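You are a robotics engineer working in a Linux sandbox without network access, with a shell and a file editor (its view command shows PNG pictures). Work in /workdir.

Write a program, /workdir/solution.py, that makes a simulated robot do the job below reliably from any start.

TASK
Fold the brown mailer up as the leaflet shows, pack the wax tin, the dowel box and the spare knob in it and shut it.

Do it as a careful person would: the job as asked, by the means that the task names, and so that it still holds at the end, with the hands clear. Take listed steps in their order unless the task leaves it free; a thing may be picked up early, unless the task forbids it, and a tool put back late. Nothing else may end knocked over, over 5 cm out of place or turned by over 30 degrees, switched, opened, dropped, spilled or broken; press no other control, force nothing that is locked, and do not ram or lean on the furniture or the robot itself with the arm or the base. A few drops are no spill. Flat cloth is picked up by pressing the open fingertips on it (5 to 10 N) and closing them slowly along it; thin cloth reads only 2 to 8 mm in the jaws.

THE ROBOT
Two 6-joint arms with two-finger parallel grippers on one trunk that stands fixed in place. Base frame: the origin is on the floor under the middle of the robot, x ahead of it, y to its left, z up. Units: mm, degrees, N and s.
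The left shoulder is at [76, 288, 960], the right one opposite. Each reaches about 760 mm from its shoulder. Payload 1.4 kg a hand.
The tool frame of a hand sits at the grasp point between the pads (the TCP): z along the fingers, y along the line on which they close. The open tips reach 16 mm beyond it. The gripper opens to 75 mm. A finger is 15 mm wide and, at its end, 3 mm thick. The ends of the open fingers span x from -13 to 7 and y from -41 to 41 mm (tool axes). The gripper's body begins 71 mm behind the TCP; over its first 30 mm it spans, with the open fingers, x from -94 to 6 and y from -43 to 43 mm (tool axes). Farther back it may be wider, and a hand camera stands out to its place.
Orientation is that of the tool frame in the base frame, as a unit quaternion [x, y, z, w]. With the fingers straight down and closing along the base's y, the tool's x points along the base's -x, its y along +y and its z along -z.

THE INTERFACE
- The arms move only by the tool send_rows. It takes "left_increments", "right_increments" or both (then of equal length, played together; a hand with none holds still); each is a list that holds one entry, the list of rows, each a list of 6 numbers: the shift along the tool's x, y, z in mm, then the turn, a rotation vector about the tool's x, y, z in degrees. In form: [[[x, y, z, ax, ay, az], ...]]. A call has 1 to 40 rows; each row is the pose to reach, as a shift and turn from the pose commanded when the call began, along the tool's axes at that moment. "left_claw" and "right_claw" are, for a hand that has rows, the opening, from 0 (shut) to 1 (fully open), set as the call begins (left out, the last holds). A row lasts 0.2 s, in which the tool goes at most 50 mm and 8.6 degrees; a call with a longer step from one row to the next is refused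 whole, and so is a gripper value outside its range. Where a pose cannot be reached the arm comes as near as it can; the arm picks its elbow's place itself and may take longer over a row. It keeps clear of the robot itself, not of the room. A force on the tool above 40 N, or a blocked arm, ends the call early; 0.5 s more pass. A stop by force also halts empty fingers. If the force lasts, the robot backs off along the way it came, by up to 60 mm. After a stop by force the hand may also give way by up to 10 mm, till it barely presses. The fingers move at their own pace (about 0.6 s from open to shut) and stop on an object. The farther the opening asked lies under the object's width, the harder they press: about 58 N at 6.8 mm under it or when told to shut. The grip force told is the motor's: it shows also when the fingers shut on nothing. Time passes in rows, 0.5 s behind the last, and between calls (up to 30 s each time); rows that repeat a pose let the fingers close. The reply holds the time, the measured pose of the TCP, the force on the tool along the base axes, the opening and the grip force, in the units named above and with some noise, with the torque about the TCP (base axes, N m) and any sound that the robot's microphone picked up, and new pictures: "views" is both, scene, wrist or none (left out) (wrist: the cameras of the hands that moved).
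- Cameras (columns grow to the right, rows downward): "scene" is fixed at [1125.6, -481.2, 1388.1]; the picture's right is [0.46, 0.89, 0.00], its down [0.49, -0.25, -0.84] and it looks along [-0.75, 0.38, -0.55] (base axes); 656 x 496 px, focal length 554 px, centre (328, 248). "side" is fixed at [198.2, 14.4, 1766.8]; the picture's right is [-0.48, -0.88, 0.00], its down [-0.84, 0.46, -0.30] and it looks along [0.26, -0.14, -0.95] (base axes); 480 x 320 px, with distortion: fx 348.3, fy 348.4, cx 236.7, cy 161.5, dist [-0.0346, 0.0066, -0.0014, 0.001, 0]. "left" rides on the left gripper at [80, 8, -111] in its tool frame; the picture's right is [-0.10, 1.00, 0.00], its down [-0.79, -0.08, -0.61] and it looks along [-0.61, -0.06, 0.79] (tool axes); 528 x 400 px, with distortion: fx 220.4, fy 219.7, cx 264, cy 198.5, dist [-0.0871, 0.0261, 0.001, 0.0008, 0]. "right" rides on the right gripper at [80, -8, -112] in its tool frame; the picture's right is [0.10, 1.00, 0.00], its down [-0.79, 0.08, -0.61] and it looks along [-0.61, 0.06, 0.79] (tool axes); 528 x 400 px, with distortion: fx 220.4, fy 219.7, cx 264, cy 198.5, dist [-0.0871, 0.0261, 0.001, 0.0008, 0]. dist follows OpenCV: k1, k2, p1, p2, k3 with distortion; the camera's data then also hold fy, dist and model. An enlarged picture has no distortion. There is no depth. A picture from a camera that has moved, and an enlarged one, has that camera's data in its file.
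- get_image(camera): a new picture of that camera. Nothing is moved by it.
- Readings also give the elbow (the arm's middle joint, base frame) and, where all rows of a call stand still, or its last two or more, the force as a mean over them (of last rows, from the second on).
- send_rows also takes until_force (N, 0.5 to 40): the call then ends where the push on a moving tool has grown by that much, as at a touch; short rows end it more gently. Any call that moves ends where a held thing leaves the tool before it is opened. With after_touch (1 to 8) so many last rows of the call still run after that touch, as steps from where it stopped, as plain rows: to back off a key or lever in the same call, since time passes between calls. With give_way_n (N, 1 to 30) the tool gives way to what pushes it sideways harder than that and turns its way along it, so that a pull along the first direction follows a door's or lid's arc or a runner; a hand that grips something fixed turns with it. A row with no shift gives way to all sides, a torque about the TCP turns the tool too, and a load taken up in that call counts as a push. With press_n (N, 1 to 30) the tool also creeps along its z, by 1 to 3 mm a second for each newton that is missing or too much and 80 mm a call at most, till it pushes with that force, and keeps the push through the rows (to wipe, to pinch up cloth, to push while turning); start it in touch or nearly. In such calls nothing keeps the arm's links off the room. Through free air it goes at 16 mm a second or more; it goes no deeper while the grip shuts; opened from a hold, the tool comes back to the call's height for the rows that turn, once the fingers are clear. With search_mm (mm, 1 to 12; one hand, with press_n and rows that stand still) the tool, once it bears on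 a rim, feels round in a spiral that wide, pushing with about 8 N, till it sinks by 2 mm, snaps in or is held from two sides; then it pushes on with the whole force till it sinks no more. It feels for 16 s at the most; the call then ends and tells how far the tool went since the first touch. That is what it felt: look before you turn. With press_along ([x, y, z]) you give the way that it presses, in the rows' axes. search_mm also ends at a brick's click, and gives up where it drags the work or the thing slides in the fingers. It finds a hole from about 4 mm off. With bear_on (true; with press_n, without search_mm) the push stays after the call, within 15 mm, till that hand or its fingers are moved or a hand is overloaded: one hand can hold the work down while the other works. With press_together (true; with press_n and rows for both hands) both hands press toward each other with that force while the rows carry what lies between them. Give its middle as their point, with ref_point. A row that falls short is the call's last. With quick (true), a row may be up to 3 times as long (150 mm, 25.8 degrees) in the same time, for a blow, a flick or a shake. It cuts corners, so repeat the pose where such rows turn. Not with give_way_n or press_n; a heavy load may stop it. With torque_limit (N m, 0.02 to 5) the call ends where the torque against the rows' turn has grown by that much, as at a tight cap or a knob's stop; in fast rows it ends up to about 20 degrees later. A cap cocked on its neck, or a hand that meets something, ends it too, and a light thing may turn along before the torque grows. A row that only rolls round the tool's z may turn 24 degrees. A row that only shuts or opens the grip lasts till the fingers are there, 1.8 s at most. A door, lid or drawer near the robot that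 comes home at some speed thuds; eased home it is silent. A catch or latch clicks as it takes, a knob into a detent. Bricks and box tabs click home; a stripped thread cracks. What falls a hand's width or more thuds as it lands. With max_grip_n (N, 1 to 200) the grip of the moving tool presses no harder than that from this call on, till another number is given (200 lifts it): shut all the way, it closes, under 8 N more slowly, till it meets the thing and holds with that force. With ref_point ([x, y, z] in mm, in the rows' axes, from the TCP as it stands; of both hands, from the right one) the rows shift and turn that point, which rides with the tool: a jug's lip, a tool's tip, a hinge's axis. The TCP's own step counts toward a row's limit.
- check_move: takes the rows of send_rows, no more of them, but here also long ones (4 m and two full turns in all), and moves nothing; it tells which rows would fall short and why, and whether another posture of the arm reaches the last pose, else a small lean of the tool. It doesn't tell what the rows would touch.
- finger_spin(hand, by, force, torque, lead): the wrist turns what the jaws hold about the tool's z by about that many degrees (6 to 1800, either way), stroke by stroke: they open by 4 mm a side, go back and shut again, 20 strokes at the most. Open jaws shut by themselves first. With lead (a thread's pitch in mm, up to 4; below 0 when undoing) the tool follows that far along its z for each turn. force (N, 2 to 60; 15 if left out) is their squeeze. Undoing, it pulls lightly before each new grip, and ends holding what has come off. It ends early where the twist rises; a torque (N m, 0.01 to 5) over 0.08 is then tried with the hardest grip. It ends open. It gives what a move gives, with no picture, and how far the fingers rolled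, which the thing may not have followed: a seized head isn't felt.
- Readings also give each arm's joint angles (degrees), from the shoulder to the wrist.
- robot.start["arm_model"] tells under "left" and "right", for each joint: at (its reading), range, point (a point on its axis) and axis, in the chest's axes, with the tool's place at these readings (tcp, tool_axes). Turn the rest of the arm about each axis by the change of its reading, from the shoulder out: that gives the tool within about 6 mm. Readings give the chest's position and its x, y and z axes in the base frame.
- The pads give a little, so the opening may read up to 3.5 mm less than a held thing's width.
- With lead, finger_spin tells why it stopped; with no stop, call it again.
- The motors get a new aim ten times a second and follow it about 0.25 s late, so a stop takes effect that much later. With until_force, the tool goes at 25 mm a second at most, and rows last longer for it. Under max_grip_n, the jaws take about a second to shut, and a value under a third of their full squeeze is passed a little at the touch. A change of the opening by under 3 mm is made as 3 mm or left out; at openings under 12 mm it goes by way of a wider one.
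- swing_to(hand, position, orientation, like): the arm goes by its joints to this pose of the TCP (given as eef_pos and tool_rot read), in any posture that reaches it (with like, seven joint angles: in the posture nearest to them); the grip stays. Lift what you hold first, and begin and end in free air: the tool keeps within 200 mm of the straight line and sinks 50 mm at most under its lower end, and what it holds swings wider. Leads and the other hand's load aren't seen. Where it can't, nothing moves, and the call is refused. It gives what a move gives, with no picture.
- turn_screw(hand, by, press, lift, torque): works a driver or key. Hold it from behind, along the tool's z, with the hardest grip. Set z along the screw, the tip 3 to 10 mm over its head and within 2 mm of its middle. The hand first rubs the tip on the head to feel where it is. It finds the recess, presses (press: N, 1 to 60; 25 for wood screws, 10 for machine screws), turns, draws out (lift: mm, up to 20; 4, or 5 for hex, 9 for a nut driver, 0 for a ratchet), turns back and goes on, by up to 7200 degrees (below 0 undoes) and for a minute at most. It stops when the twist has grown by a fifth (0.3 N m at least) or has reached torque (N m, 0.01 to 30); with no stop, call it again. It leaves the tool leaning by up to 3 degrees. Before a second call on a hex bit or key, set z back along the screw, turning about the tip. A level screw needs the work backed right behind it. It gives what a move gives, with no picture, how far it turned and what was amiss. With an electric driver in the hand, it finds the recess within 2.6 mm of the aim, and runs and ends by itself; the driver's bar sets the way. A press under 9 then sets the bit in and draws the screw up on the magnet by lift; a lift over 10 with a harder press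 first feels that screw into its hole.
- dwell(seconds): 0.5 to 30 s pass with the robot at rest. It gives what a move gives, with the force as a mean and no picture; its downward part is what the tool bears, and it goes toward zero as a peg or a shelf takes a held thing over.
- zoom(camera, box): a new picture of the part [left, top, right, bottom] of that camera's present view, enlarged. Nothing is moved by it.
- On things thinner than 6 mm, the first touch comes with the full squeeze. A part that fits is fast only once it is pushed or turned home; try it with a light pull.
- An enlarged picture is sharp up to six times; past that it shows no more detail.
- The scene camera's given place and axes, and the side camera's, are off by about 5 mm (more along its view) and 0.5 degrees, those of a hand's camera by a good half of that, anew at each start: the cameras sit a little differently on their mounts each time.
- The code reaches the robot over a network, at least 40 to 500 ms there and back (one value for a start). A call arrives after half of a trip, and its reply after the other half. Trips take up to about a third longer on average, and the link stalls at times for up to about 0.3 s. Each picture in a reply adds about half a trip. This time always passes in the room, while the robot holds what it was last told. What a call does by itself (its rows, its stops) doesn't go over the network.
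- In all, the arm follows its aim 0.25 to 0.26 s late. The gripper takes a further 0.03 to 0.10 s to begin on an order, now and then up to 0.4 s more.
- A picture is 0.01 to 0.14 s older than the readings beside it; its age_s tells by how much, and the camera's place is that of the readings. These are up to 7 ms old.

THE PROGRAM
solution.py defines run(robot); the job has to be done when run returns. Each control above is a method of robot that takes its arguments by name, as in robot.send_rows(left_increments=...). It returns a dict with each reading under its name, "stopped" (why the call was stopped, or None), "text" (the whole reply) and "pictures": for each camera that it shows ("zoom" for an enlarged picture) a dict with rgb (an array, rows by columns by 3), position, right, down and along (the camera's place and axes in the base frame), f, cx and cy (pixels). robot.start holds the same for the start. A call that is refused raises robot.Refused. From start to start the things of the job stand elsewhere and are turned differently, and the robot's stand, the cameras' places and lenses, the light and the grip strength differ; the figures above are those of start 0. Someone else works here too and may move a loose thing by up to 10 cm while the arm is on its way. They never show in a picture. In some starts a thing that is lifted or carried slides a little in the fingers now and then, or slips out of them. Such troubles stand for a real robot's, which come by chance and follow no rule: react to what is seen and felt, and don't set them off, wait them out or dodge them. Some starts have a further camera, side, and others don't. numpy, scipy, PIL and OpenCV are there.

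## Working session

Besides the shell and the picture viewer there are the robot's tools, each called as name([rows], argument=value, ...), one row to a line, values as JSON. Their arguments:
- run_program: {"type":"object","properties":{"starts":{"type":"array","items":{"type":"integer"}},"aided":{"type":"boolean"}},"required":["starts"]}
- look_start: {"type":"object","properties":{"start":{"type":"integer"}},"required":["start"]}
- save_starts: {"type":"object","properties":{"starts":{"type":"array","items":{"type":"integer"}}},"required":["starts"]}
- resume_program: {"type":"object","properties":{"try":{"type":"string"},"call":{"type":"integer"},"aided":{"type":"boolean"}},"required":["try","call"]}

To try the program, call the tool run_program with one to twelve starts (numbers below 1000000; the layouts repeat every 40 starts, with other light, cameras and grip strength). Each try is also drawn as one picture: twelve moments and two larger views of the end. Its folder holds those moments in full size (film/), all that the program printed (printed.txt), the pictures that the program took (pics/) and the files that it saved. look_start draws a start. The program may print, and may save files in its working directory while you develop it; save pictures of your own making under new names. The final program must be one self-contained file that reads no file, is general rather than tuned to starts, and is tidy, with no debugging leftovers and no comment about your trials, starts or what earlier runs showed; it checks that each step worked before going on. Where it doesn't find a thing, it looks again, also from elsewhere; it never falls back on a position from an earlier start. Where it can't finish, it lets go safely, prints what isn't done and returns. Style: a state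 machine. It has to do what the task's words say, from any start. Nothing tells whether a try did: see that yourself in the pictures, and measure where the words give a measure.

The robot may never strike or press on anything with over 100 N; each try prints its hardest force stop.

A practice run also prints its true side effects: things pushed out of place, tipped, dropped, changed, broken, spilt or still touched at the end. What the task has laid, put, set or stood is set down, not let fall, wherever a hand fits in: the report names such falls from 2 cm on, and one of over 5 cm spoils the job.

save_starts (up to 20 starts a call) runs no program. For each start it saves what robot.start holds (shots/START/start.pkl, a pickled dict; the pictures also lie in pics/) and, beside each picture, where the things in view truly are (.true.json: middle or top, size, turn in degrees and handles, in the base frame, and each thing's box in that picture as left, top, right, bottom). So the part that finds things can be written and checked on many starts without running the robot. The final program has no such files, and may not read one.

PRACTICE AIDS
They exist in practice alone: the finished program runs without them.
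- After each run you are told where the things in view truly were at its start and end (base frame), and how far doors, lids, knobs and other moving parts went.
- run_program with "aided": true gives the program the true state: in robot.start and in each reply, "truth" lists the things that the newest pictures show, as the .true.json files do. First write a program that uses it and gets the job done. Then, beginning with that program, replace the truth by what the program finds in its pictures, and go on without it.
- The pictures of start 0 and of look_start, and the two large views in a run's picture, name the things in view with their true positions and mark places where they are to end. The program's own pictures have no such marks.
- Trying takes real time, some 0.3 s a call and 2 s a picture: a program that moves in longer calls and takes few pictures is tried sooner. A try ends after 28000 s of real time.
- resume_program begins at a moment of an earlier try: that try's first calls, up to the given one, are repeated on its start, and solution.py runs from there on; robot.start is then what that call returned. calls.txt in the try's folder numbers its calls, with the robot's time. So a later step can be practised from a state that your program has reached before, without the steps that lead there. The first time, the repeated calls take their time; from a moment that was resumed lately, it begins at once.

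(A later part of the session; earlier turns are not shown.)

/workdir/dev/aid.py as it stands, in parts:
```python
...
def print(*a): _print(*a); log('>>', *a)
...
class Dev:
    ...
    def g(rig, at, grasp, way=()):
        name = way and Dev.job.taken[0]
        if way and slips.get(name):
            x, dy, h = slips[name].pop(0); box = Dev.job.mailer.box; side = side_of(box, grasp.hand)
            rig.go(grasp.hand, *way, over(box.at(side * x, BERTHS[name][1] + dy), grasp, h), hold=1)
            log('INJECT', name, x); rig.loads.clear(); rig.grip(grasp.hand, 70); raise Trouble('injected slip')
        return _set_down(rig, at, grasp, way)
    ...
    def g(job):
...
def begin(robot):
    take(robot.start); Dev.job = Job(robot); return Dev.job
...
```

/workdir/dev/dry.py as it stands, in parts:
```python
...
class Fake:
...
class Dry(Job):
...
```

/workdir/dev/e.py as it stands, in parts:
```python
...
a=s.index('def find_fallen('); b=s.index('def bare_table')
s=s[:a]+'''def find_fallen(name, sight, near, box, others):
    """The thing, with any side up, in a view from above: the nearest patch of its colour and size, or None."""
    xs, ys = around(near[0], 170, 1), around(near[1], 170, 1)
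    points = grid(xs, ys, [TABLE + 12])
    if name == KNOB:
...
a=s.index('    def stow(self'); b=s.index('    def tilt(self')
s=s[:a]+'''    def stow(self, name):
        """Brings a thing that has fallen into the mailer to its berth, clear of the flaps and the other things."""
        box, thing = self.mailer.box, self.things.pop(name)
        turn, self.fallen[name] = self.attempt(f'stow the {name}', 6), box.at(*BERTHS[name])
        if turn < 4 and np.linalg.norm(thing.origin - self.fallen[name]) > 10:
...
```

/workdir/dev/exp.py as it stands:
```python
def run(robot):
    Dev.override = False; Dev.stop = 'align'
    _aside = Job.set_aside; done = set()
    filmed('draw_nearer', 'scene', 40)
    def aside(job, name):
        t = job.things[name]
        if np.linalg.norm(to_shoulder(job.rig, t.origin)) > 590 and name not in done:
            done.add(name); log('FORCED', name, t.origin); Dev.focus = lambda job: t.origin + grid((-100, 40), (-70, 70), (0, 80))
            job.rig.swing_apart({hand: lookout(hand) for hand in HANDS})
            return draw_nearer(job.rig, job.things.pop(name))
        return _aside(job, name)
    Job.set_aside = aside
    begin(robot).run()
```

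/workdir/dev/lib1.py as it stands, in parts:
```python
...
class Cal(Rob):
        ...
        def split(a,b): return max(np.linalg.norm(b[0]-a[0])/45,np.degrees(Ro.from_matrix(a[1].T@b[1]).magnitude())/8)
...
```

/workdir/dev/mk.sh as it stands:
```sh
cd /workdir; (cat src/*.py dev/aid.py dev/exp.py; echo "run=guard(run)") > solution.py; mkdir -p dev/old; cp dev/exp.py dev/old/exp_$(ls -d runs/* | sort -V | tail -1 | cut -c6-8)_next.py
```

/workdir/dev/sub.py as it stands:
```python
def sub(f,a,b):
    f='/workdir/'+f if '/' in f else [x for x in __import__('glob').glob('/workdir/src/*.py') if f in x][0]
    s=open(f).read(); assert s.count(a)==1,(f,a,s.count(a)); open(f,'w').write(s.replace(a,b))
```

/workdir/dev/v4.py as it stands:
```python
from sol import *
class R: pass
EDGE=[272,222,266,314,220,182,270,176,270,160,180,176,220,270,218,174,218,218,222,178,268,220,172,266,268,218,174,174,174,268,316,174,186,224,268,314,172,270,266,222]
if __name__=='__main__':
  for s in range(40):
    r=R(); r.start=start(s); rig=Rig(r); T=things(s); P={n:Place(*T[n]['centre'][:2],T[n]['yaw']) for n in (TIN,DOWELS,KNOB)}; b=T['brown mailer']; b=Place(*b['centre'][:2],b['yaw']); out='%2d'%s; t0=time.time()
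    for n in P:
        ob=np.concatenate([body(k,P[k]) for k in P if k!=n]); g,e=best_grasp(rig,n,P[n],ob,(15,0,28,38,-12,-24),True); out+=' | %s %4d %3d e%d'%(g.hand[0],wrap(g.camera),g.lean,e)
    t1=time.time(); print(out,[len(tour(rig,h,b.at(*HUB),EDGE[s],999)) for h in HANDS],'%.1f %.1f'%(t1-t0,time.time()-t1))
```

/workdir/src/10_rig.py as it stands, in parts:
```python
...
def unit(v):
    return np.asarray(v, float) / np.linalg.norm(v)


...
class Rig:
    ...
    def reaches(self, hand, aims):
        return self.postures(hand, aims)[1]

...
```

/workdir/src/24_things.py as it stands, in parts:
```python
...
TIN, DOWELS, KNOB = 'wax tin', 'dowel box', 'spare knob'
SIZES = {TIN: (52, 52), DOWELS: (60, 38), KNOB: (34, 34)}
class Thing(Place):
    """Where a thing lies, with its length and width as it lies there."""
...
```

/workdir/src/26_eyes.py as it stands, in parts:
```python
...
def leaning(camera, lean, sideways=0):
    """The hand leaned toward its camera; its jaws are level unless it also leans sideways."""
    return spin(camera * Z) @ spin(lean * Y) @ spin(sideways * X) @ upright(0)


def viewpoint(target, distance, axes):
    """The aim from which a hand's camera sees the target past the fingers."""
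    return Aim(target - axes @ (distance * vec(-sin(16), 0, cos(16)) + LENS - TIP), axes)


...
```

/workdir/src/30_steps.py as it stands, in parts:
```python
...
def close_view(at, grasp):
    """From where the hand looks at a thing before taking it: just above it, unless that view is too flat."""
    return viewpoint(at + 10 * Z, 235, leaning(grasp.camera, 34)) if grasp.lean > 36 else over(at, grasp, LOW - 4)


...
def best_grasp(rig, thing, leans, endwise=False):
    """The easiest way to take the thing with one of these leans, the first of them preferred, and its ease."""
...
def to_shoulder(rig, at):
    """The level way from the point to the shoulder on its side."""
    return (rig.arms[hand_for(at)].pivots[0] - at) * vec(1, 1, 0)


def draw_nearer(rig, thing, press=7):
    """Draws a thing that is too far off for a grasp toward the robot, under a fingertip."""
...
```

View /tmp/a.png

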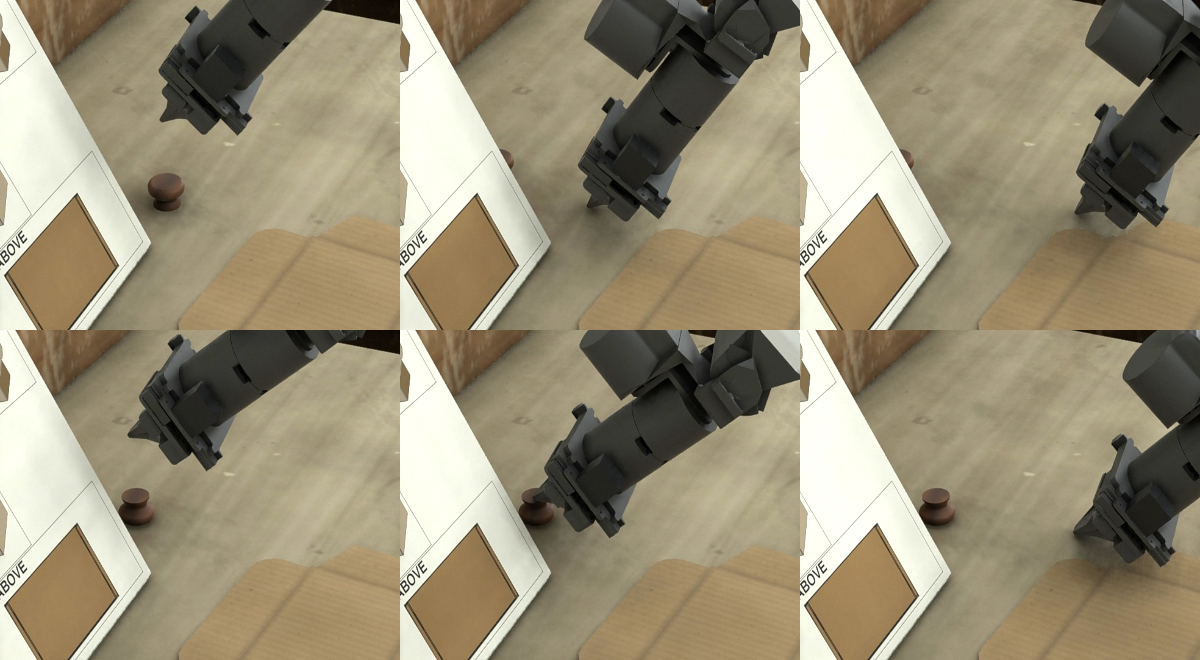

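```bash
cd /workdir/dev && cat > e1.py <<'EOF'
from sub import sub
sub('30_',"viewpoint(at + 10 * Z, 235, leaning(grasp.camera, 34))","viewpoint(at + 10 * Z, 290, leaning(grasp.camera, 34))")
sub('30_',"def draw_nearer(rig, thing, press=7):","def draw_nearer(rig, thing, press=5):")
sub('30_',"    home, start = unit(way), thing.origin + 21 * Z\n","    home = unit(way)\n    start = thing.origin + 21 * Z - 10 * home\n")
sub('40_',"> 500 and choose(thing)[1] < 10:","> 590 and choose(thing)[1] < 6:")
EOF
python e1.py && cat > t15.py <<'EOF'
from dry import *
rb=Fake(30,np.random.default_rng(0)); j=rb.job=Dry(rb); rig=j.rig
for x,y in ((700,-300),(720,-300),(730,-300),(740,-300),(700,-100),(690,-139),(720,-150),(670,-590)):
    th=Thing(x,y,0,SIZES[TIN]); g,e=best_grasp(rig,th,(38,45),True)
    print(x,y,round(np.linalg.norm(to_shoulder(rig,th.origin))),'%4.0f/%3d/%4d/%3.0f'%(e,g.lean,g.camera,rig.reaches(g.hand,[close_view(th.origin,g)])))
EOF
timeout 200 python t15.py; cd ..; sed -i 's/> 590 and name/> 600 and name/' dev/exp.py; sh dev/mk.sh
```

```text
700 -300 640   15/ 45/-150/ 23
720 -300 660   15/ 45/-165/ 26
730 -300 670   13/ 45/-180/ 25
740 -300 680  -98/ 45/-180/ 19
700 -100 670   12/ 45/-165/ 25
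690 -139 650   15/ 45/-150/ 31
720 -150 677    6/ 45/-165/ 21
670 -590 675    7/ 45/-210/ 21
```

run_program(starts=[57,29,70], aided=true)

```text
start 57: the program ran to its end; ended at 225 s after 145 calls; force stops 0; side effects: none; picture: runs/091_start57/film.png
truly, at the start (base frame, mm): brown mailer middle [332.0, -41.0, 741.0], turned -94.0 degrees; wax tin middle [504.0, 306.0, 750.0], turned -3.0 degrees; brown mailer inside top [336.0, -41.0, 742.0], turned -94.0 degrees; dowel box middle [365.0, -312.0, 750.0], turned -3.0 degrees; spare knob middle [690.0, -139.0, 751.0], turned -43.0 degrees; brown mailer right wall top middle [322.0, -193.0, 741.0], turned to 0.0 degrees (shut 90.0, open 0.0); brown mailer right inner wall middle [320.0, -222.0, 741.0], turned to 0.0 degrees (shut 90.0, open 0.0); brown mailer right outer wall middle [324.0, -163.0, 741.0], turned to 0.0 degrees (shut 90.0, open 0.0); brown mailer right back ear middle [406.0, -164.0, 741.0], turned to 0.0 degrees (shut 90.0, open 0.0); brown mailer right front ear middle [243.0, -153.0, 741.0], turned to -0.0 degrees (shut 90.0, open 0.0); brown mailer left inner wall middle [344.0, 140.0, 741.0], turned to 0.0 degrees (shut 90.0, open 0.0); brown mailer left wall top middle [342.0, 111.0, 741.0], turned to 0.0 degrees (shut 90.0, open 0.0); brown mailer left outer wall middle [340.0, 82.0, 741.0], turned to 0.0 degrees (shut 90.0, open 0.0); brown mailer right lid wing middle [492.0, -159.0, 741.0], turned to 0.0 degrees (shut 90.0, open 0.0); brown mailer left front ear middle [259.0, 82.0, 741.0], turned to -0.0 degrees (shut 90.0, open 0.0); brown mailer back wall middle [415.0, -46.0, 741.0], turned to -0.0 degrees (shut 90.0, open 0.0)
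truly, at the end (base frame, mm): brown mailer middle [332.0, -41.0, 741.0], turned -94.0 degrees; wax tin middle [397.0, 446.0, 750.0], turned -3.0 degrees; brown mailer inside top [336.0, -41.0, 742.0], turned -94.0 degrees; dowel box middle [399.0, -429.0, 750.0], turned -30.0 degrees; spare knob middle [499.0, -490.0, 755.0], turned -54.0 degrees; brown mailer right outer wall middle [324.0, -163.0, 741.0], turned to 0.0 degrees (shut 90.0, open 0.0); brown mailer right wall top middle [322.0, -193.0, 741.0], turned to 0.0 degrees (shut 90.0, open 0.0); brown mailer left inner wall middle [344.0, 140.0, 741.0], turned to 0.0 degrees (shut 90.0, open 0.0); brown mailer right front ear middle [243.0, -153.0, 741.0], turned to -0.0 degrees (shut 90.0, open 0.0); brown mailer right inner wall middle [320.0, -222.0, 741.0], turned to 0.0 degrees (shut 90.0, open 0.0); brown mailer left wall top middle [342.0, 111.0, 741.0], turned to 0.0 degrees (shut 90.0, open 0.0); brown mailer right back ear middle [406.0, -164.0, 741.0], turned to 0.0 degrees (shut 90.0, open 0.0); brown mailer left outer wall middle [340.0, 82.0, 741.0], turned to 0.0 degrees (shut 90.0, open 0.0); brown mailer left front ear middle [259.0, 82.0, 741.0], turned to -0.0 degrees (shut 90.0, open 0.0); brown mailer front wall middle [250.0, -35.0, 741.0], turned to 0.0 degrees (shut 90.0, open 0.0); brown mailer back wall middle [415.0, -46.0, 741.0], turned to -0.0 degrees (shut 90.0, open 0.0)
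truly, parts that move: brown mailer right wall top turns from 90 (shut) to 0 (open) degrees: 0 at the start, 0 to 0 on the way, 0 at the end; brown mailer right inner wall turns from 90 (shut) to 0 (open) degrees: 0 at the start, 0 to 0 on the way, 0 at the end; brown mailer right outer wall turns from 90 (shut) to 0 (open) degrees: 0 at the start, 0 to 0 on the way, 0 at the end; brown mailer right back ear turns from 90 (shut) to 0 (open) degrees: 0 at the start, 0 to 0 on the way, 0 at the end; brown mailer right front ear turns from 90 (shut) to 0 (open) degrees: -0 at the start, -0 to -0 on the way, -0 at the end; brown mailer left inner wall turns from 90 (shut) to 0 (open) degrees: 0 at the start, 0 to 0 on the way, 0 at the end; brown mailer left wall top turns from 90 (shut) to 0 (open) degrees: 0 at the start, 0 to 0 on the way, 0 at the end; brown mailer left outer wall turns from 90 (shut) to 0 (open) degrees: 0 at the start, 0 to 0 on the way, 0 at the end
Could not go on (dev stop at align 143). Not done: folding the mailer, packing the spare knob, packing the wax tin, packing the dowel box, shutting the lid.

start 29: the program ran to its end; ended at 264 s after 145 calls; force stops 0; side effects: none; picture: runs/091_start29/film.png
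truly, at the start (base frame, mm): brown mailer middle [484.0, -28.0, 741.0], turned 134.0 degrees; wax tin middle [430.0, 352.0, 750.0], turned 81.0 degrees; brown mailer inside top [481.0, -31.0, 742.0], turned 134.0 degrees; dowel box middle [512.0, -270.0, 750.0], turned 126.0 degrees; spare knob middle [684.0, -214.0, 751.0], turned -50.0 degrees; brown mailer right inner wall middle [359.0, 103.0, 741.0], turned to 0.0 degrees (shut 90.0, open 0.0); brown mailer tuck flap middle [308.0, -196.0, 741.0], turned to -0.0 degrees (shut 90.0, open 0.0); brown mailer lid middle [365.0, -142.0, 741.0], turned to -0.0 degrees (shut 90.0, open 0.0); brown mailer right wall top middle [379.0, 82.0, 741.0], turned to 0.0 degrees (shut 90.0, open 0.0); brown mailer right lid wing middle [289.0, -66.0, 741.0], turned to 0.0 degrees (shut 90.0, open 0.0); brown mailer right outer wall middle [399.0, 61.0, 741.0], turned to -0.0 degrees (shut 90.0, open 0.0); brown mailer right back ear middle [344.0, 1.0, 741.0], turned to 0.0 degrees (shut 90.0, open 0.0); brown mailer back wall middle [424.0, -85.0, 741.0], turned to -0.0 degrees (shut 90.0, open 0.0); brown mailer right front ear middle [461.0, 113.0, 741.0], turned to -0.0 degrees (shut 90.0, open 0.0); brown mailer left lid wing middle [438.0, -221.0, 741.0], turned to 0.0 degrees (shut 90.0, open 0.0); brown mailer left back ear middle [507.0, -170.0, 741.0], turned to 0.0 degrees (shut 90.0, open 0.0)
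truly, at the end (base frame, mm): brown mailer middle [484.0, -28.0, 741.0], turned 134.0 degrees; wax tin middle [398.0, 447.0, 750.0], turned 82.0 degrees; brown mailer inside top [481.0, -31.0, 742.0], turned 134.0 degrees; dowel box middle [402.0, -427.0, 750.0], turned 120.0 degrees; spare knob middle [508.0, -486.0, 751.0], turned -14.0 degrees; brown mailer tuck flap middle [308.0, -196.0, 741.0], turned to -0.0 degrees (shut 90.0, open 0.0); brown mailer lid middle [365.0, -142.0, 741.0], turned to -0.0 degrees (shut 90.0, open 0.0); brown mailer right lid wing middle [289.0, -66.0, 741.0], turned to 0.0 degrees (shut 90.0, open 0.0); brown mailer right inner wall middle [359.0, 103.0, 741.0], turned to 0.0 degrees (shut 90.0, open 0.0); brown mailer right wall top middle [379.0, 82.0, 741.0], turned to 0.0 degrees (shut 90.0, open 0.0); brown mailer back wall middle [424.0, -85.0, 741.0], turned to -0.0 degrees (shut 90.0, open 0.0); brown mailer left lid wing middle [438.0, -221.0, 741.0], turned to 0.0 degrees (shut 90.0, open 0.0); brown mailer right back ear middle [344.0, 1.0, 741.0], turned to 0.0 degrees (shut 90.0, open 0.0); brown mailer right outer wall middle [399.0, 61.0, 741.0], turned to -0.0 degrees (shut 90.0, open 0.0); brown mailer right front ear middle [461.0, 113.0, 741.0], turned to -0.0 degrees (shut 90.0, open 0.0); brown mailer left back ear middle [507.0, -170.0, 741.0], turned to 0.0 degrees (shut 90.0, open 0.0)
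truly, parts that move: brown mailer right inner wall turns from 90 (shut) to 0 (open) degrees: 0 at the start, 0 to 0 on the way, 0 at the end; brown mailer tuck flap turns from 90 (shut) to 0 (open) degrees: -0 at the start, -0 to -0 on the way, -0 at the end; brown mailer lid turns from 90 (shut) to 0 (open) degrees: -0 at the start, -0 to -0 on the way, -0 at the end; brown mailer right wall top turns from 90 (shut) to 0 (open) degrees: 0 at the start, 0 to 0 on the way, 0 at the end; brown mailer right lid wing turns from 90 (shut) to 0 (open) degrees: 0 at the start, 0 to 0 on the way, 0 at the end; brown mailer right outer wall turns from 90 (shut) to 0 (open) degrees: -0 at the start, -0 to -0 on the way, -0 at the end; brown mailer right back ear turns from 90 (shut) to 0 (open) degrees: 0 at the start, 0 to 0 on the way, 0 at the end; brown mailer back wall turns from 90 (shut) to 0 (open) degrees: -0 at the start, -0 to -0 on the way, -0 at the end
Could not go on (dev stop at align 143). Not done: folding the mailer, packing the spare knob, packing the wax tin, packing the dowel box, shutting the lid.

start 70: the program ran to its end; ended at 253 s after 145 calls; force stops 0; side effects: none; picture: runs/091_start70/film.png
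truly, at the start (base frame, mm): brown mailer middle [456.0, 119.0, 741.0], turned -145.0 degrees; wax tin middle [549.0, 402.0, 750.0], turned -121.0 degrees; brown mailer inside top [459.0, 116.0, 742.0], turned -145.0 degrees; dowel box middle [673.0, -289.0, 750.0], turned 166.0 degrees; spare knob middle [479.0, -194.0, 751.0], turned -40.0 degrees; brown mailer front wall middle [408.0, 187.0, 741.0], turned to 0.0 degrees (shut 90.0, open 0.0); brown mailer right front ear middle [313.0, 117.0, 741.0], turned to -0.0 degrees (shut 90.0, open 0.0); brown mailer right outer wall middle [356.0, 48.0, 741.0], turned to -0.0 degrees (shut 90.0, open 0.0); brown mailer right wall top middle [332.0, 31.0, 741.0], turned to -0.0 degrees (shut 90.0, open 0.0); brown mailer left front ear middle [505.0, 254.0, 741.0], turned to -0.0 degrees (shut 90.0, open 0.0); brown mailer right inner wall middle [309.0, 14.0, 741.0], turned to -0.0 degrees (shut 90.0, open 0.0); brown mailer back wall middle [505.0, 51.0, 741.0], turned to -0.0 degrees (shut 90.0, open 0.0); brown mailer left outer wall middle [557.0, 190.0, 741.0], turned to -0.0 degrees (shut 90.0, open 0.0); brown mailer right back ear middle [407.0, -16.0, 741.0], turned to 0.0 degrees (shut 90.0, open 0.0); brown mailer left wall top middle [580.0, 207.0, 741.0], turned to 0.0 degrees (shut 90.0, open 0.0); brown mailer left inner wall middle [604.0, 224.0, 741.0], turned to 0.0 degrees (shut 90.0, open 0.0)
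truly, at the end (base frame, mm): brown mailer middle [456.0, 119.0, 741.0], turned -145.0 degrees; wax tin middle [410.0, 447.0, 750.0], turned -121.0 degrees; brown mailer inside top [459.0, 116.0, 742.0], turned -145.0 degrees; dowel box middle [505.0, -492.0, 750.0], turned 164.0 degrees; spare knob middle [405.0, -431.0, 751.0], turned -40.0 degrees; brown mailer right front ear middle [313.0, 117.0, 741.0], turned to -0.0 degrees (shut 90.0, open 0.0); brown mailer front wall middle [408.0, 187.0, 741.0], turned to 0.0 degrees (shut 90.0, open 0.0); brown mailer right outer wall middle [356.0, 48.0, 741.0], turned to -0.0 degrees (shut 90.0, open 0.0); brown mailer right inner wall middle [309.0, 14.0, 741.0], turned to -0.0 degrees (shut 90.0, open 0.0); brown mailer right back ear middle [407.0, -16.0, 741.0], turned to 0.0 degrees (shut 90.0, open 0.0); brown mailer right wall top middle [332.0, 31.0, 741.0], turned to -0.0 degrees (shut 90.0, open 0.0); brown mailer right lid wing middle [465.0, -79.0, 741.0], turned to 0.0 degrees (shut 90.0, open 0.0); brown mailer left front ear middle [505.0, 254.0, 741.0], turned to -0.0 degrees (shut 90.0, open 0.0); brown mailer back wall middle [505.0, 51.0, 741.0], turned to -0.0 degrees (shut 90.0, open 0.0); brown mailer left outer wall middle [557.0, 190.0, 741.0], turned to -0.0 degrees (shut 90.0, open 0.0); brown mailer left wall top middle [580.0, 207.0, 741.0], turned to 0.0 degrees (shut 90.0, open 0.0)
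truly, parts that move: brown mailer front wall turns from 90 (shut) to 0 (open) degrees: 0 at the start, 0 to 0 on the way, 0 at the end; brown mailer right front ear turns from 90 (shut) to 0 (open) degrees: -0 at the start, -0 to -0 on the way, -0 at the end; brown mailer right outer wall turns from 90 (shut) to 0 (open) degrees: -0 at the start, -0 to -0 on the way, -0 at the end; brown mailer right wall top turns from 90 (shut) to 0 (open) degrees: -0 at the start, -0 to -0 on the way, -0 at the end; brown mailer left front ear turns from 90 (shut) to 0 (open) degrees: -0 at the start, -0 to -0 on the way, -0 at the end; brown mailer right inner wall turns from 90 (shut) to 0 (open) degrees: -0 at the start, -0 to -0 on the way, -0 at the end; brown mailer back wall turns from 90 (shut) to 0 (open) degrees: -0 at the start, -0 to -0 on the way, -0 at the end; brown mailer left outer wall turns from 90 (shut) to 0 (open) degrees: -0 at the start, -0 to -0 on the way, -0 at the end
Could not go on (dev stop at align 143). Not done: folding the mailer, packing the spare knob, packing the wax tin, packing the dowel box, shutting the lid.
```

```bash
cd /workdir && for s in 57 29 70; do echo "## $s"; grep -A14 -E 'FORCED|>>' runs/091_start$s/log.txt | cut -c1-150 | head -24;  done; cd runs; python -c "
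import cv2,numpy as np,glob
ims=[cv2.resize(cv2.imread(f),(300,250)) for s in (57,29) for f in sorted(glob.glob(f'091_start{s}/f*_scene.jpg'),key=lambda f:int(f.split('/f')[1].split('_')[0]))[:4]]
cv2.imwrite('/tmp/a.png',np.clip(np.vstack([np.hstack(ims[:4]),np.hstack(ims[4:])])*1.5,0,255).astype('uint8'))"
```

```text
## 57
FORCED spare knob [ 683.5 -139.8  740. ]
  . 92 draw_neare.press_down r w0 e[0 1 0] F[-4 -2  0] 332,-41,-94
  . 94 draw_neare.press_down r w0 e[-3  0 -3] F[-2 -1  5] 332,-41,-94
  . 96 draw_neare.go r w0 e[-20  -5 -21] F[3 2 0] 332,-41,-94
  . 98 draw_neare.shift r w0 e[ 0  0 -1] F[ 0  0 -1] 332,-41,-94
STATE clear 82..98 t146 real131
  thing spare knob 4 660,-136,0 [-6.  -1.2] 
  . 107 fetch.go l w75 e[ 0  1 -1] F[-1  1  1] 
  thing wax tin 1 496,305,0 [-8.  -1.2] 
  . 109 pick_up.go l w75 e[0 0 1] F[1 0 1] 
  . 110 pick_up.grip l w50 e[0 1 0] F[0 0 0] 
  . 111 pick_up.go l w50 e[-1  1 -3] F[-1  0 -1] 
  . 113 set_down.go l w50 e[0 1 0] F[-2  0  8] 
  . 114 set_down.grip l w59 e[-3 -1  1] F[-2 -1 10] 
  . 115 set_down.go l w60 e[ 0  0 -2] F[-1  0 -1] 
--
>> Could not go on (dev stop at align 143). Not done: folding the mailer, packing the spare knob, packing the wax tin, packing the dowel box, shutting
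END n145 t225 real202
## 29
FORCED spare knob [ 683.5 -218.2  740. ]
  . 92 draw_neare.press_down r w0 e[ 0 -1  2] F[-2 -1  0] 484,-28,134
  . 94 draw_neare.press_down r w0 e[-2  1 -1] F[0 1 6] 484,-28,134
  . 96 draw_neare.go r w0 e[ 0 -1 -1] F[3 0 6] 484,-28,134
  . 98 draw_neare.shift r w0 e[1 0 0] F[ 1  0 -2] 484,-28,134
STATE clear 82..98 t175 real147
  thing spare knob 4 628,-228,0 [ 1.5 -3.2] 
  . 107 fetch.go l w75 e[-1 -1  0] F[0 0 1] 
  thing wax tin 1 434,349,0 [ 3.5 -3.2] 
  . 109 pick_up.go l w75 e[ 0 -1  1] F[-1  1  1] 
  . 110 pick_up.grip l w51 e[0 0 0] F[-1  0  0] 
  . 111 pick_up.go l w51 e[-1  0 -2] F[ 0  1 -2] 
  . 113 set_down.go l w51 e[-1 -1  1] F[-2  0  6] 
  . 114 set_down.grip l w60 e[ 0 -1  1] F[-2  0  5] 
  . 115 set_down.go l w60 e[ 1 -1 -2] F[ 1  0 -1] 
--
>> Could not go on (dev stop at align 143). Not done: folding the mailer, packing the spare knob, packing the wax tin, packing the dowel box, shutting
END n145 t263 real218
## 70
FORCED dowel box [ 672.8 -288.   740. ]
  . 114 draw_neare.press_down r w0 e[-2 -1  1] F[-3  0  0] 456,119,-145
  . 116 draw_neare.press_down r w0 e[-2  0  0] F[-1 -1  6] 456,119,-145
  . 118 draw_neare.go r w0 e[-1 -2  0] F[2 0 5] 456,119,-145
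  . 120 draw_neare.shift r w0 e[ 0 -1 -1] F[ 0 -1 -1] 456,119,-145
STATE clear 110..120 t210 real176
  thing dowel box 4 622,-293,165 [0.5 0.2] yaw1
  . 129 fetch.go r w75 e[-2  1  2] F[0 1 1] 
  thing dowel box 1 626,-295,164 [ 3.8 -2.2] yaw-0
  . 131 pick_up.go r w75 e[0 1 3] F[0 0 1] 
  . 132 pick_up.grip r w37 e[0 0 2] F[-2  0  0] 
  . 133 pick_up.go r w37 e[ 1 -2 -3] F[-2  0 -1] 
  . 135 set_down.go r w37 e[ 0 -4  2] F[0 0 5] 
  . 136 set_down.grip r w46 e[ 0 -2  3] F[0 1 1] 
  . 137 set_down.go r w46 e[-1 -1  0] F[1 0 0] 
--
>> Could not go on (dev stop at align 143). Not done: folding the mailer, packing the spare knob, packing the wax tin, packing the dowel box, shutting
END n145 t252 real214
```

View /tmp/a.png

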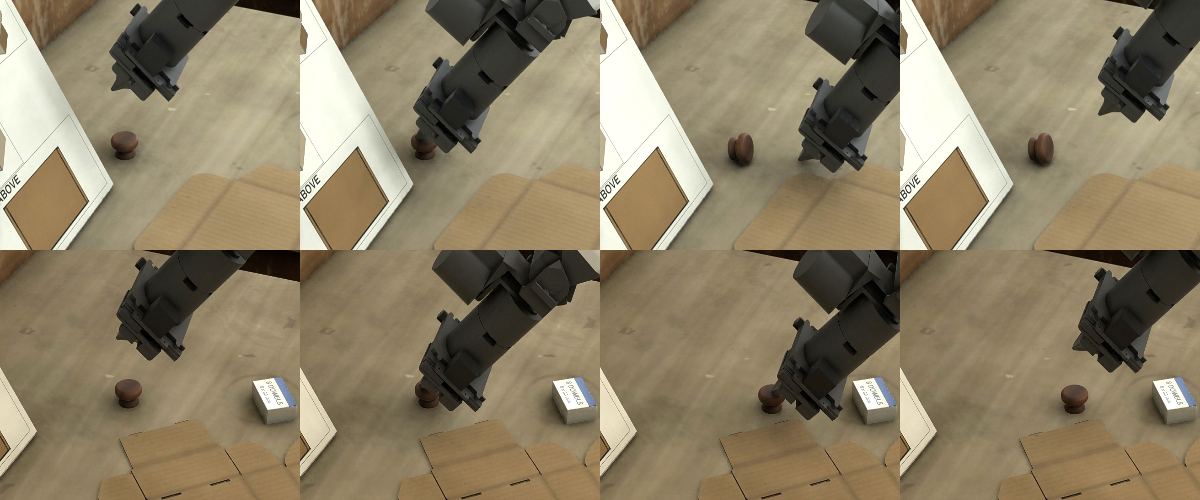

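```bash
cd /workdir/dev && python -c "
from sub import sub
sub('30_','21 * Z - 10 * home','21 * Z - 12 * home')" && cd .. && cat > dev/exp.py <<'EOF'
def run(robot):
    Dev.override = False
    begin(robot).run()
EOF
sh dev/mk.sh; cd dev; (nohup nice -n 10 python dry.py "range(40)" > /tmp/dry.txt 2>&1 &)
```

```text
(no output)
```

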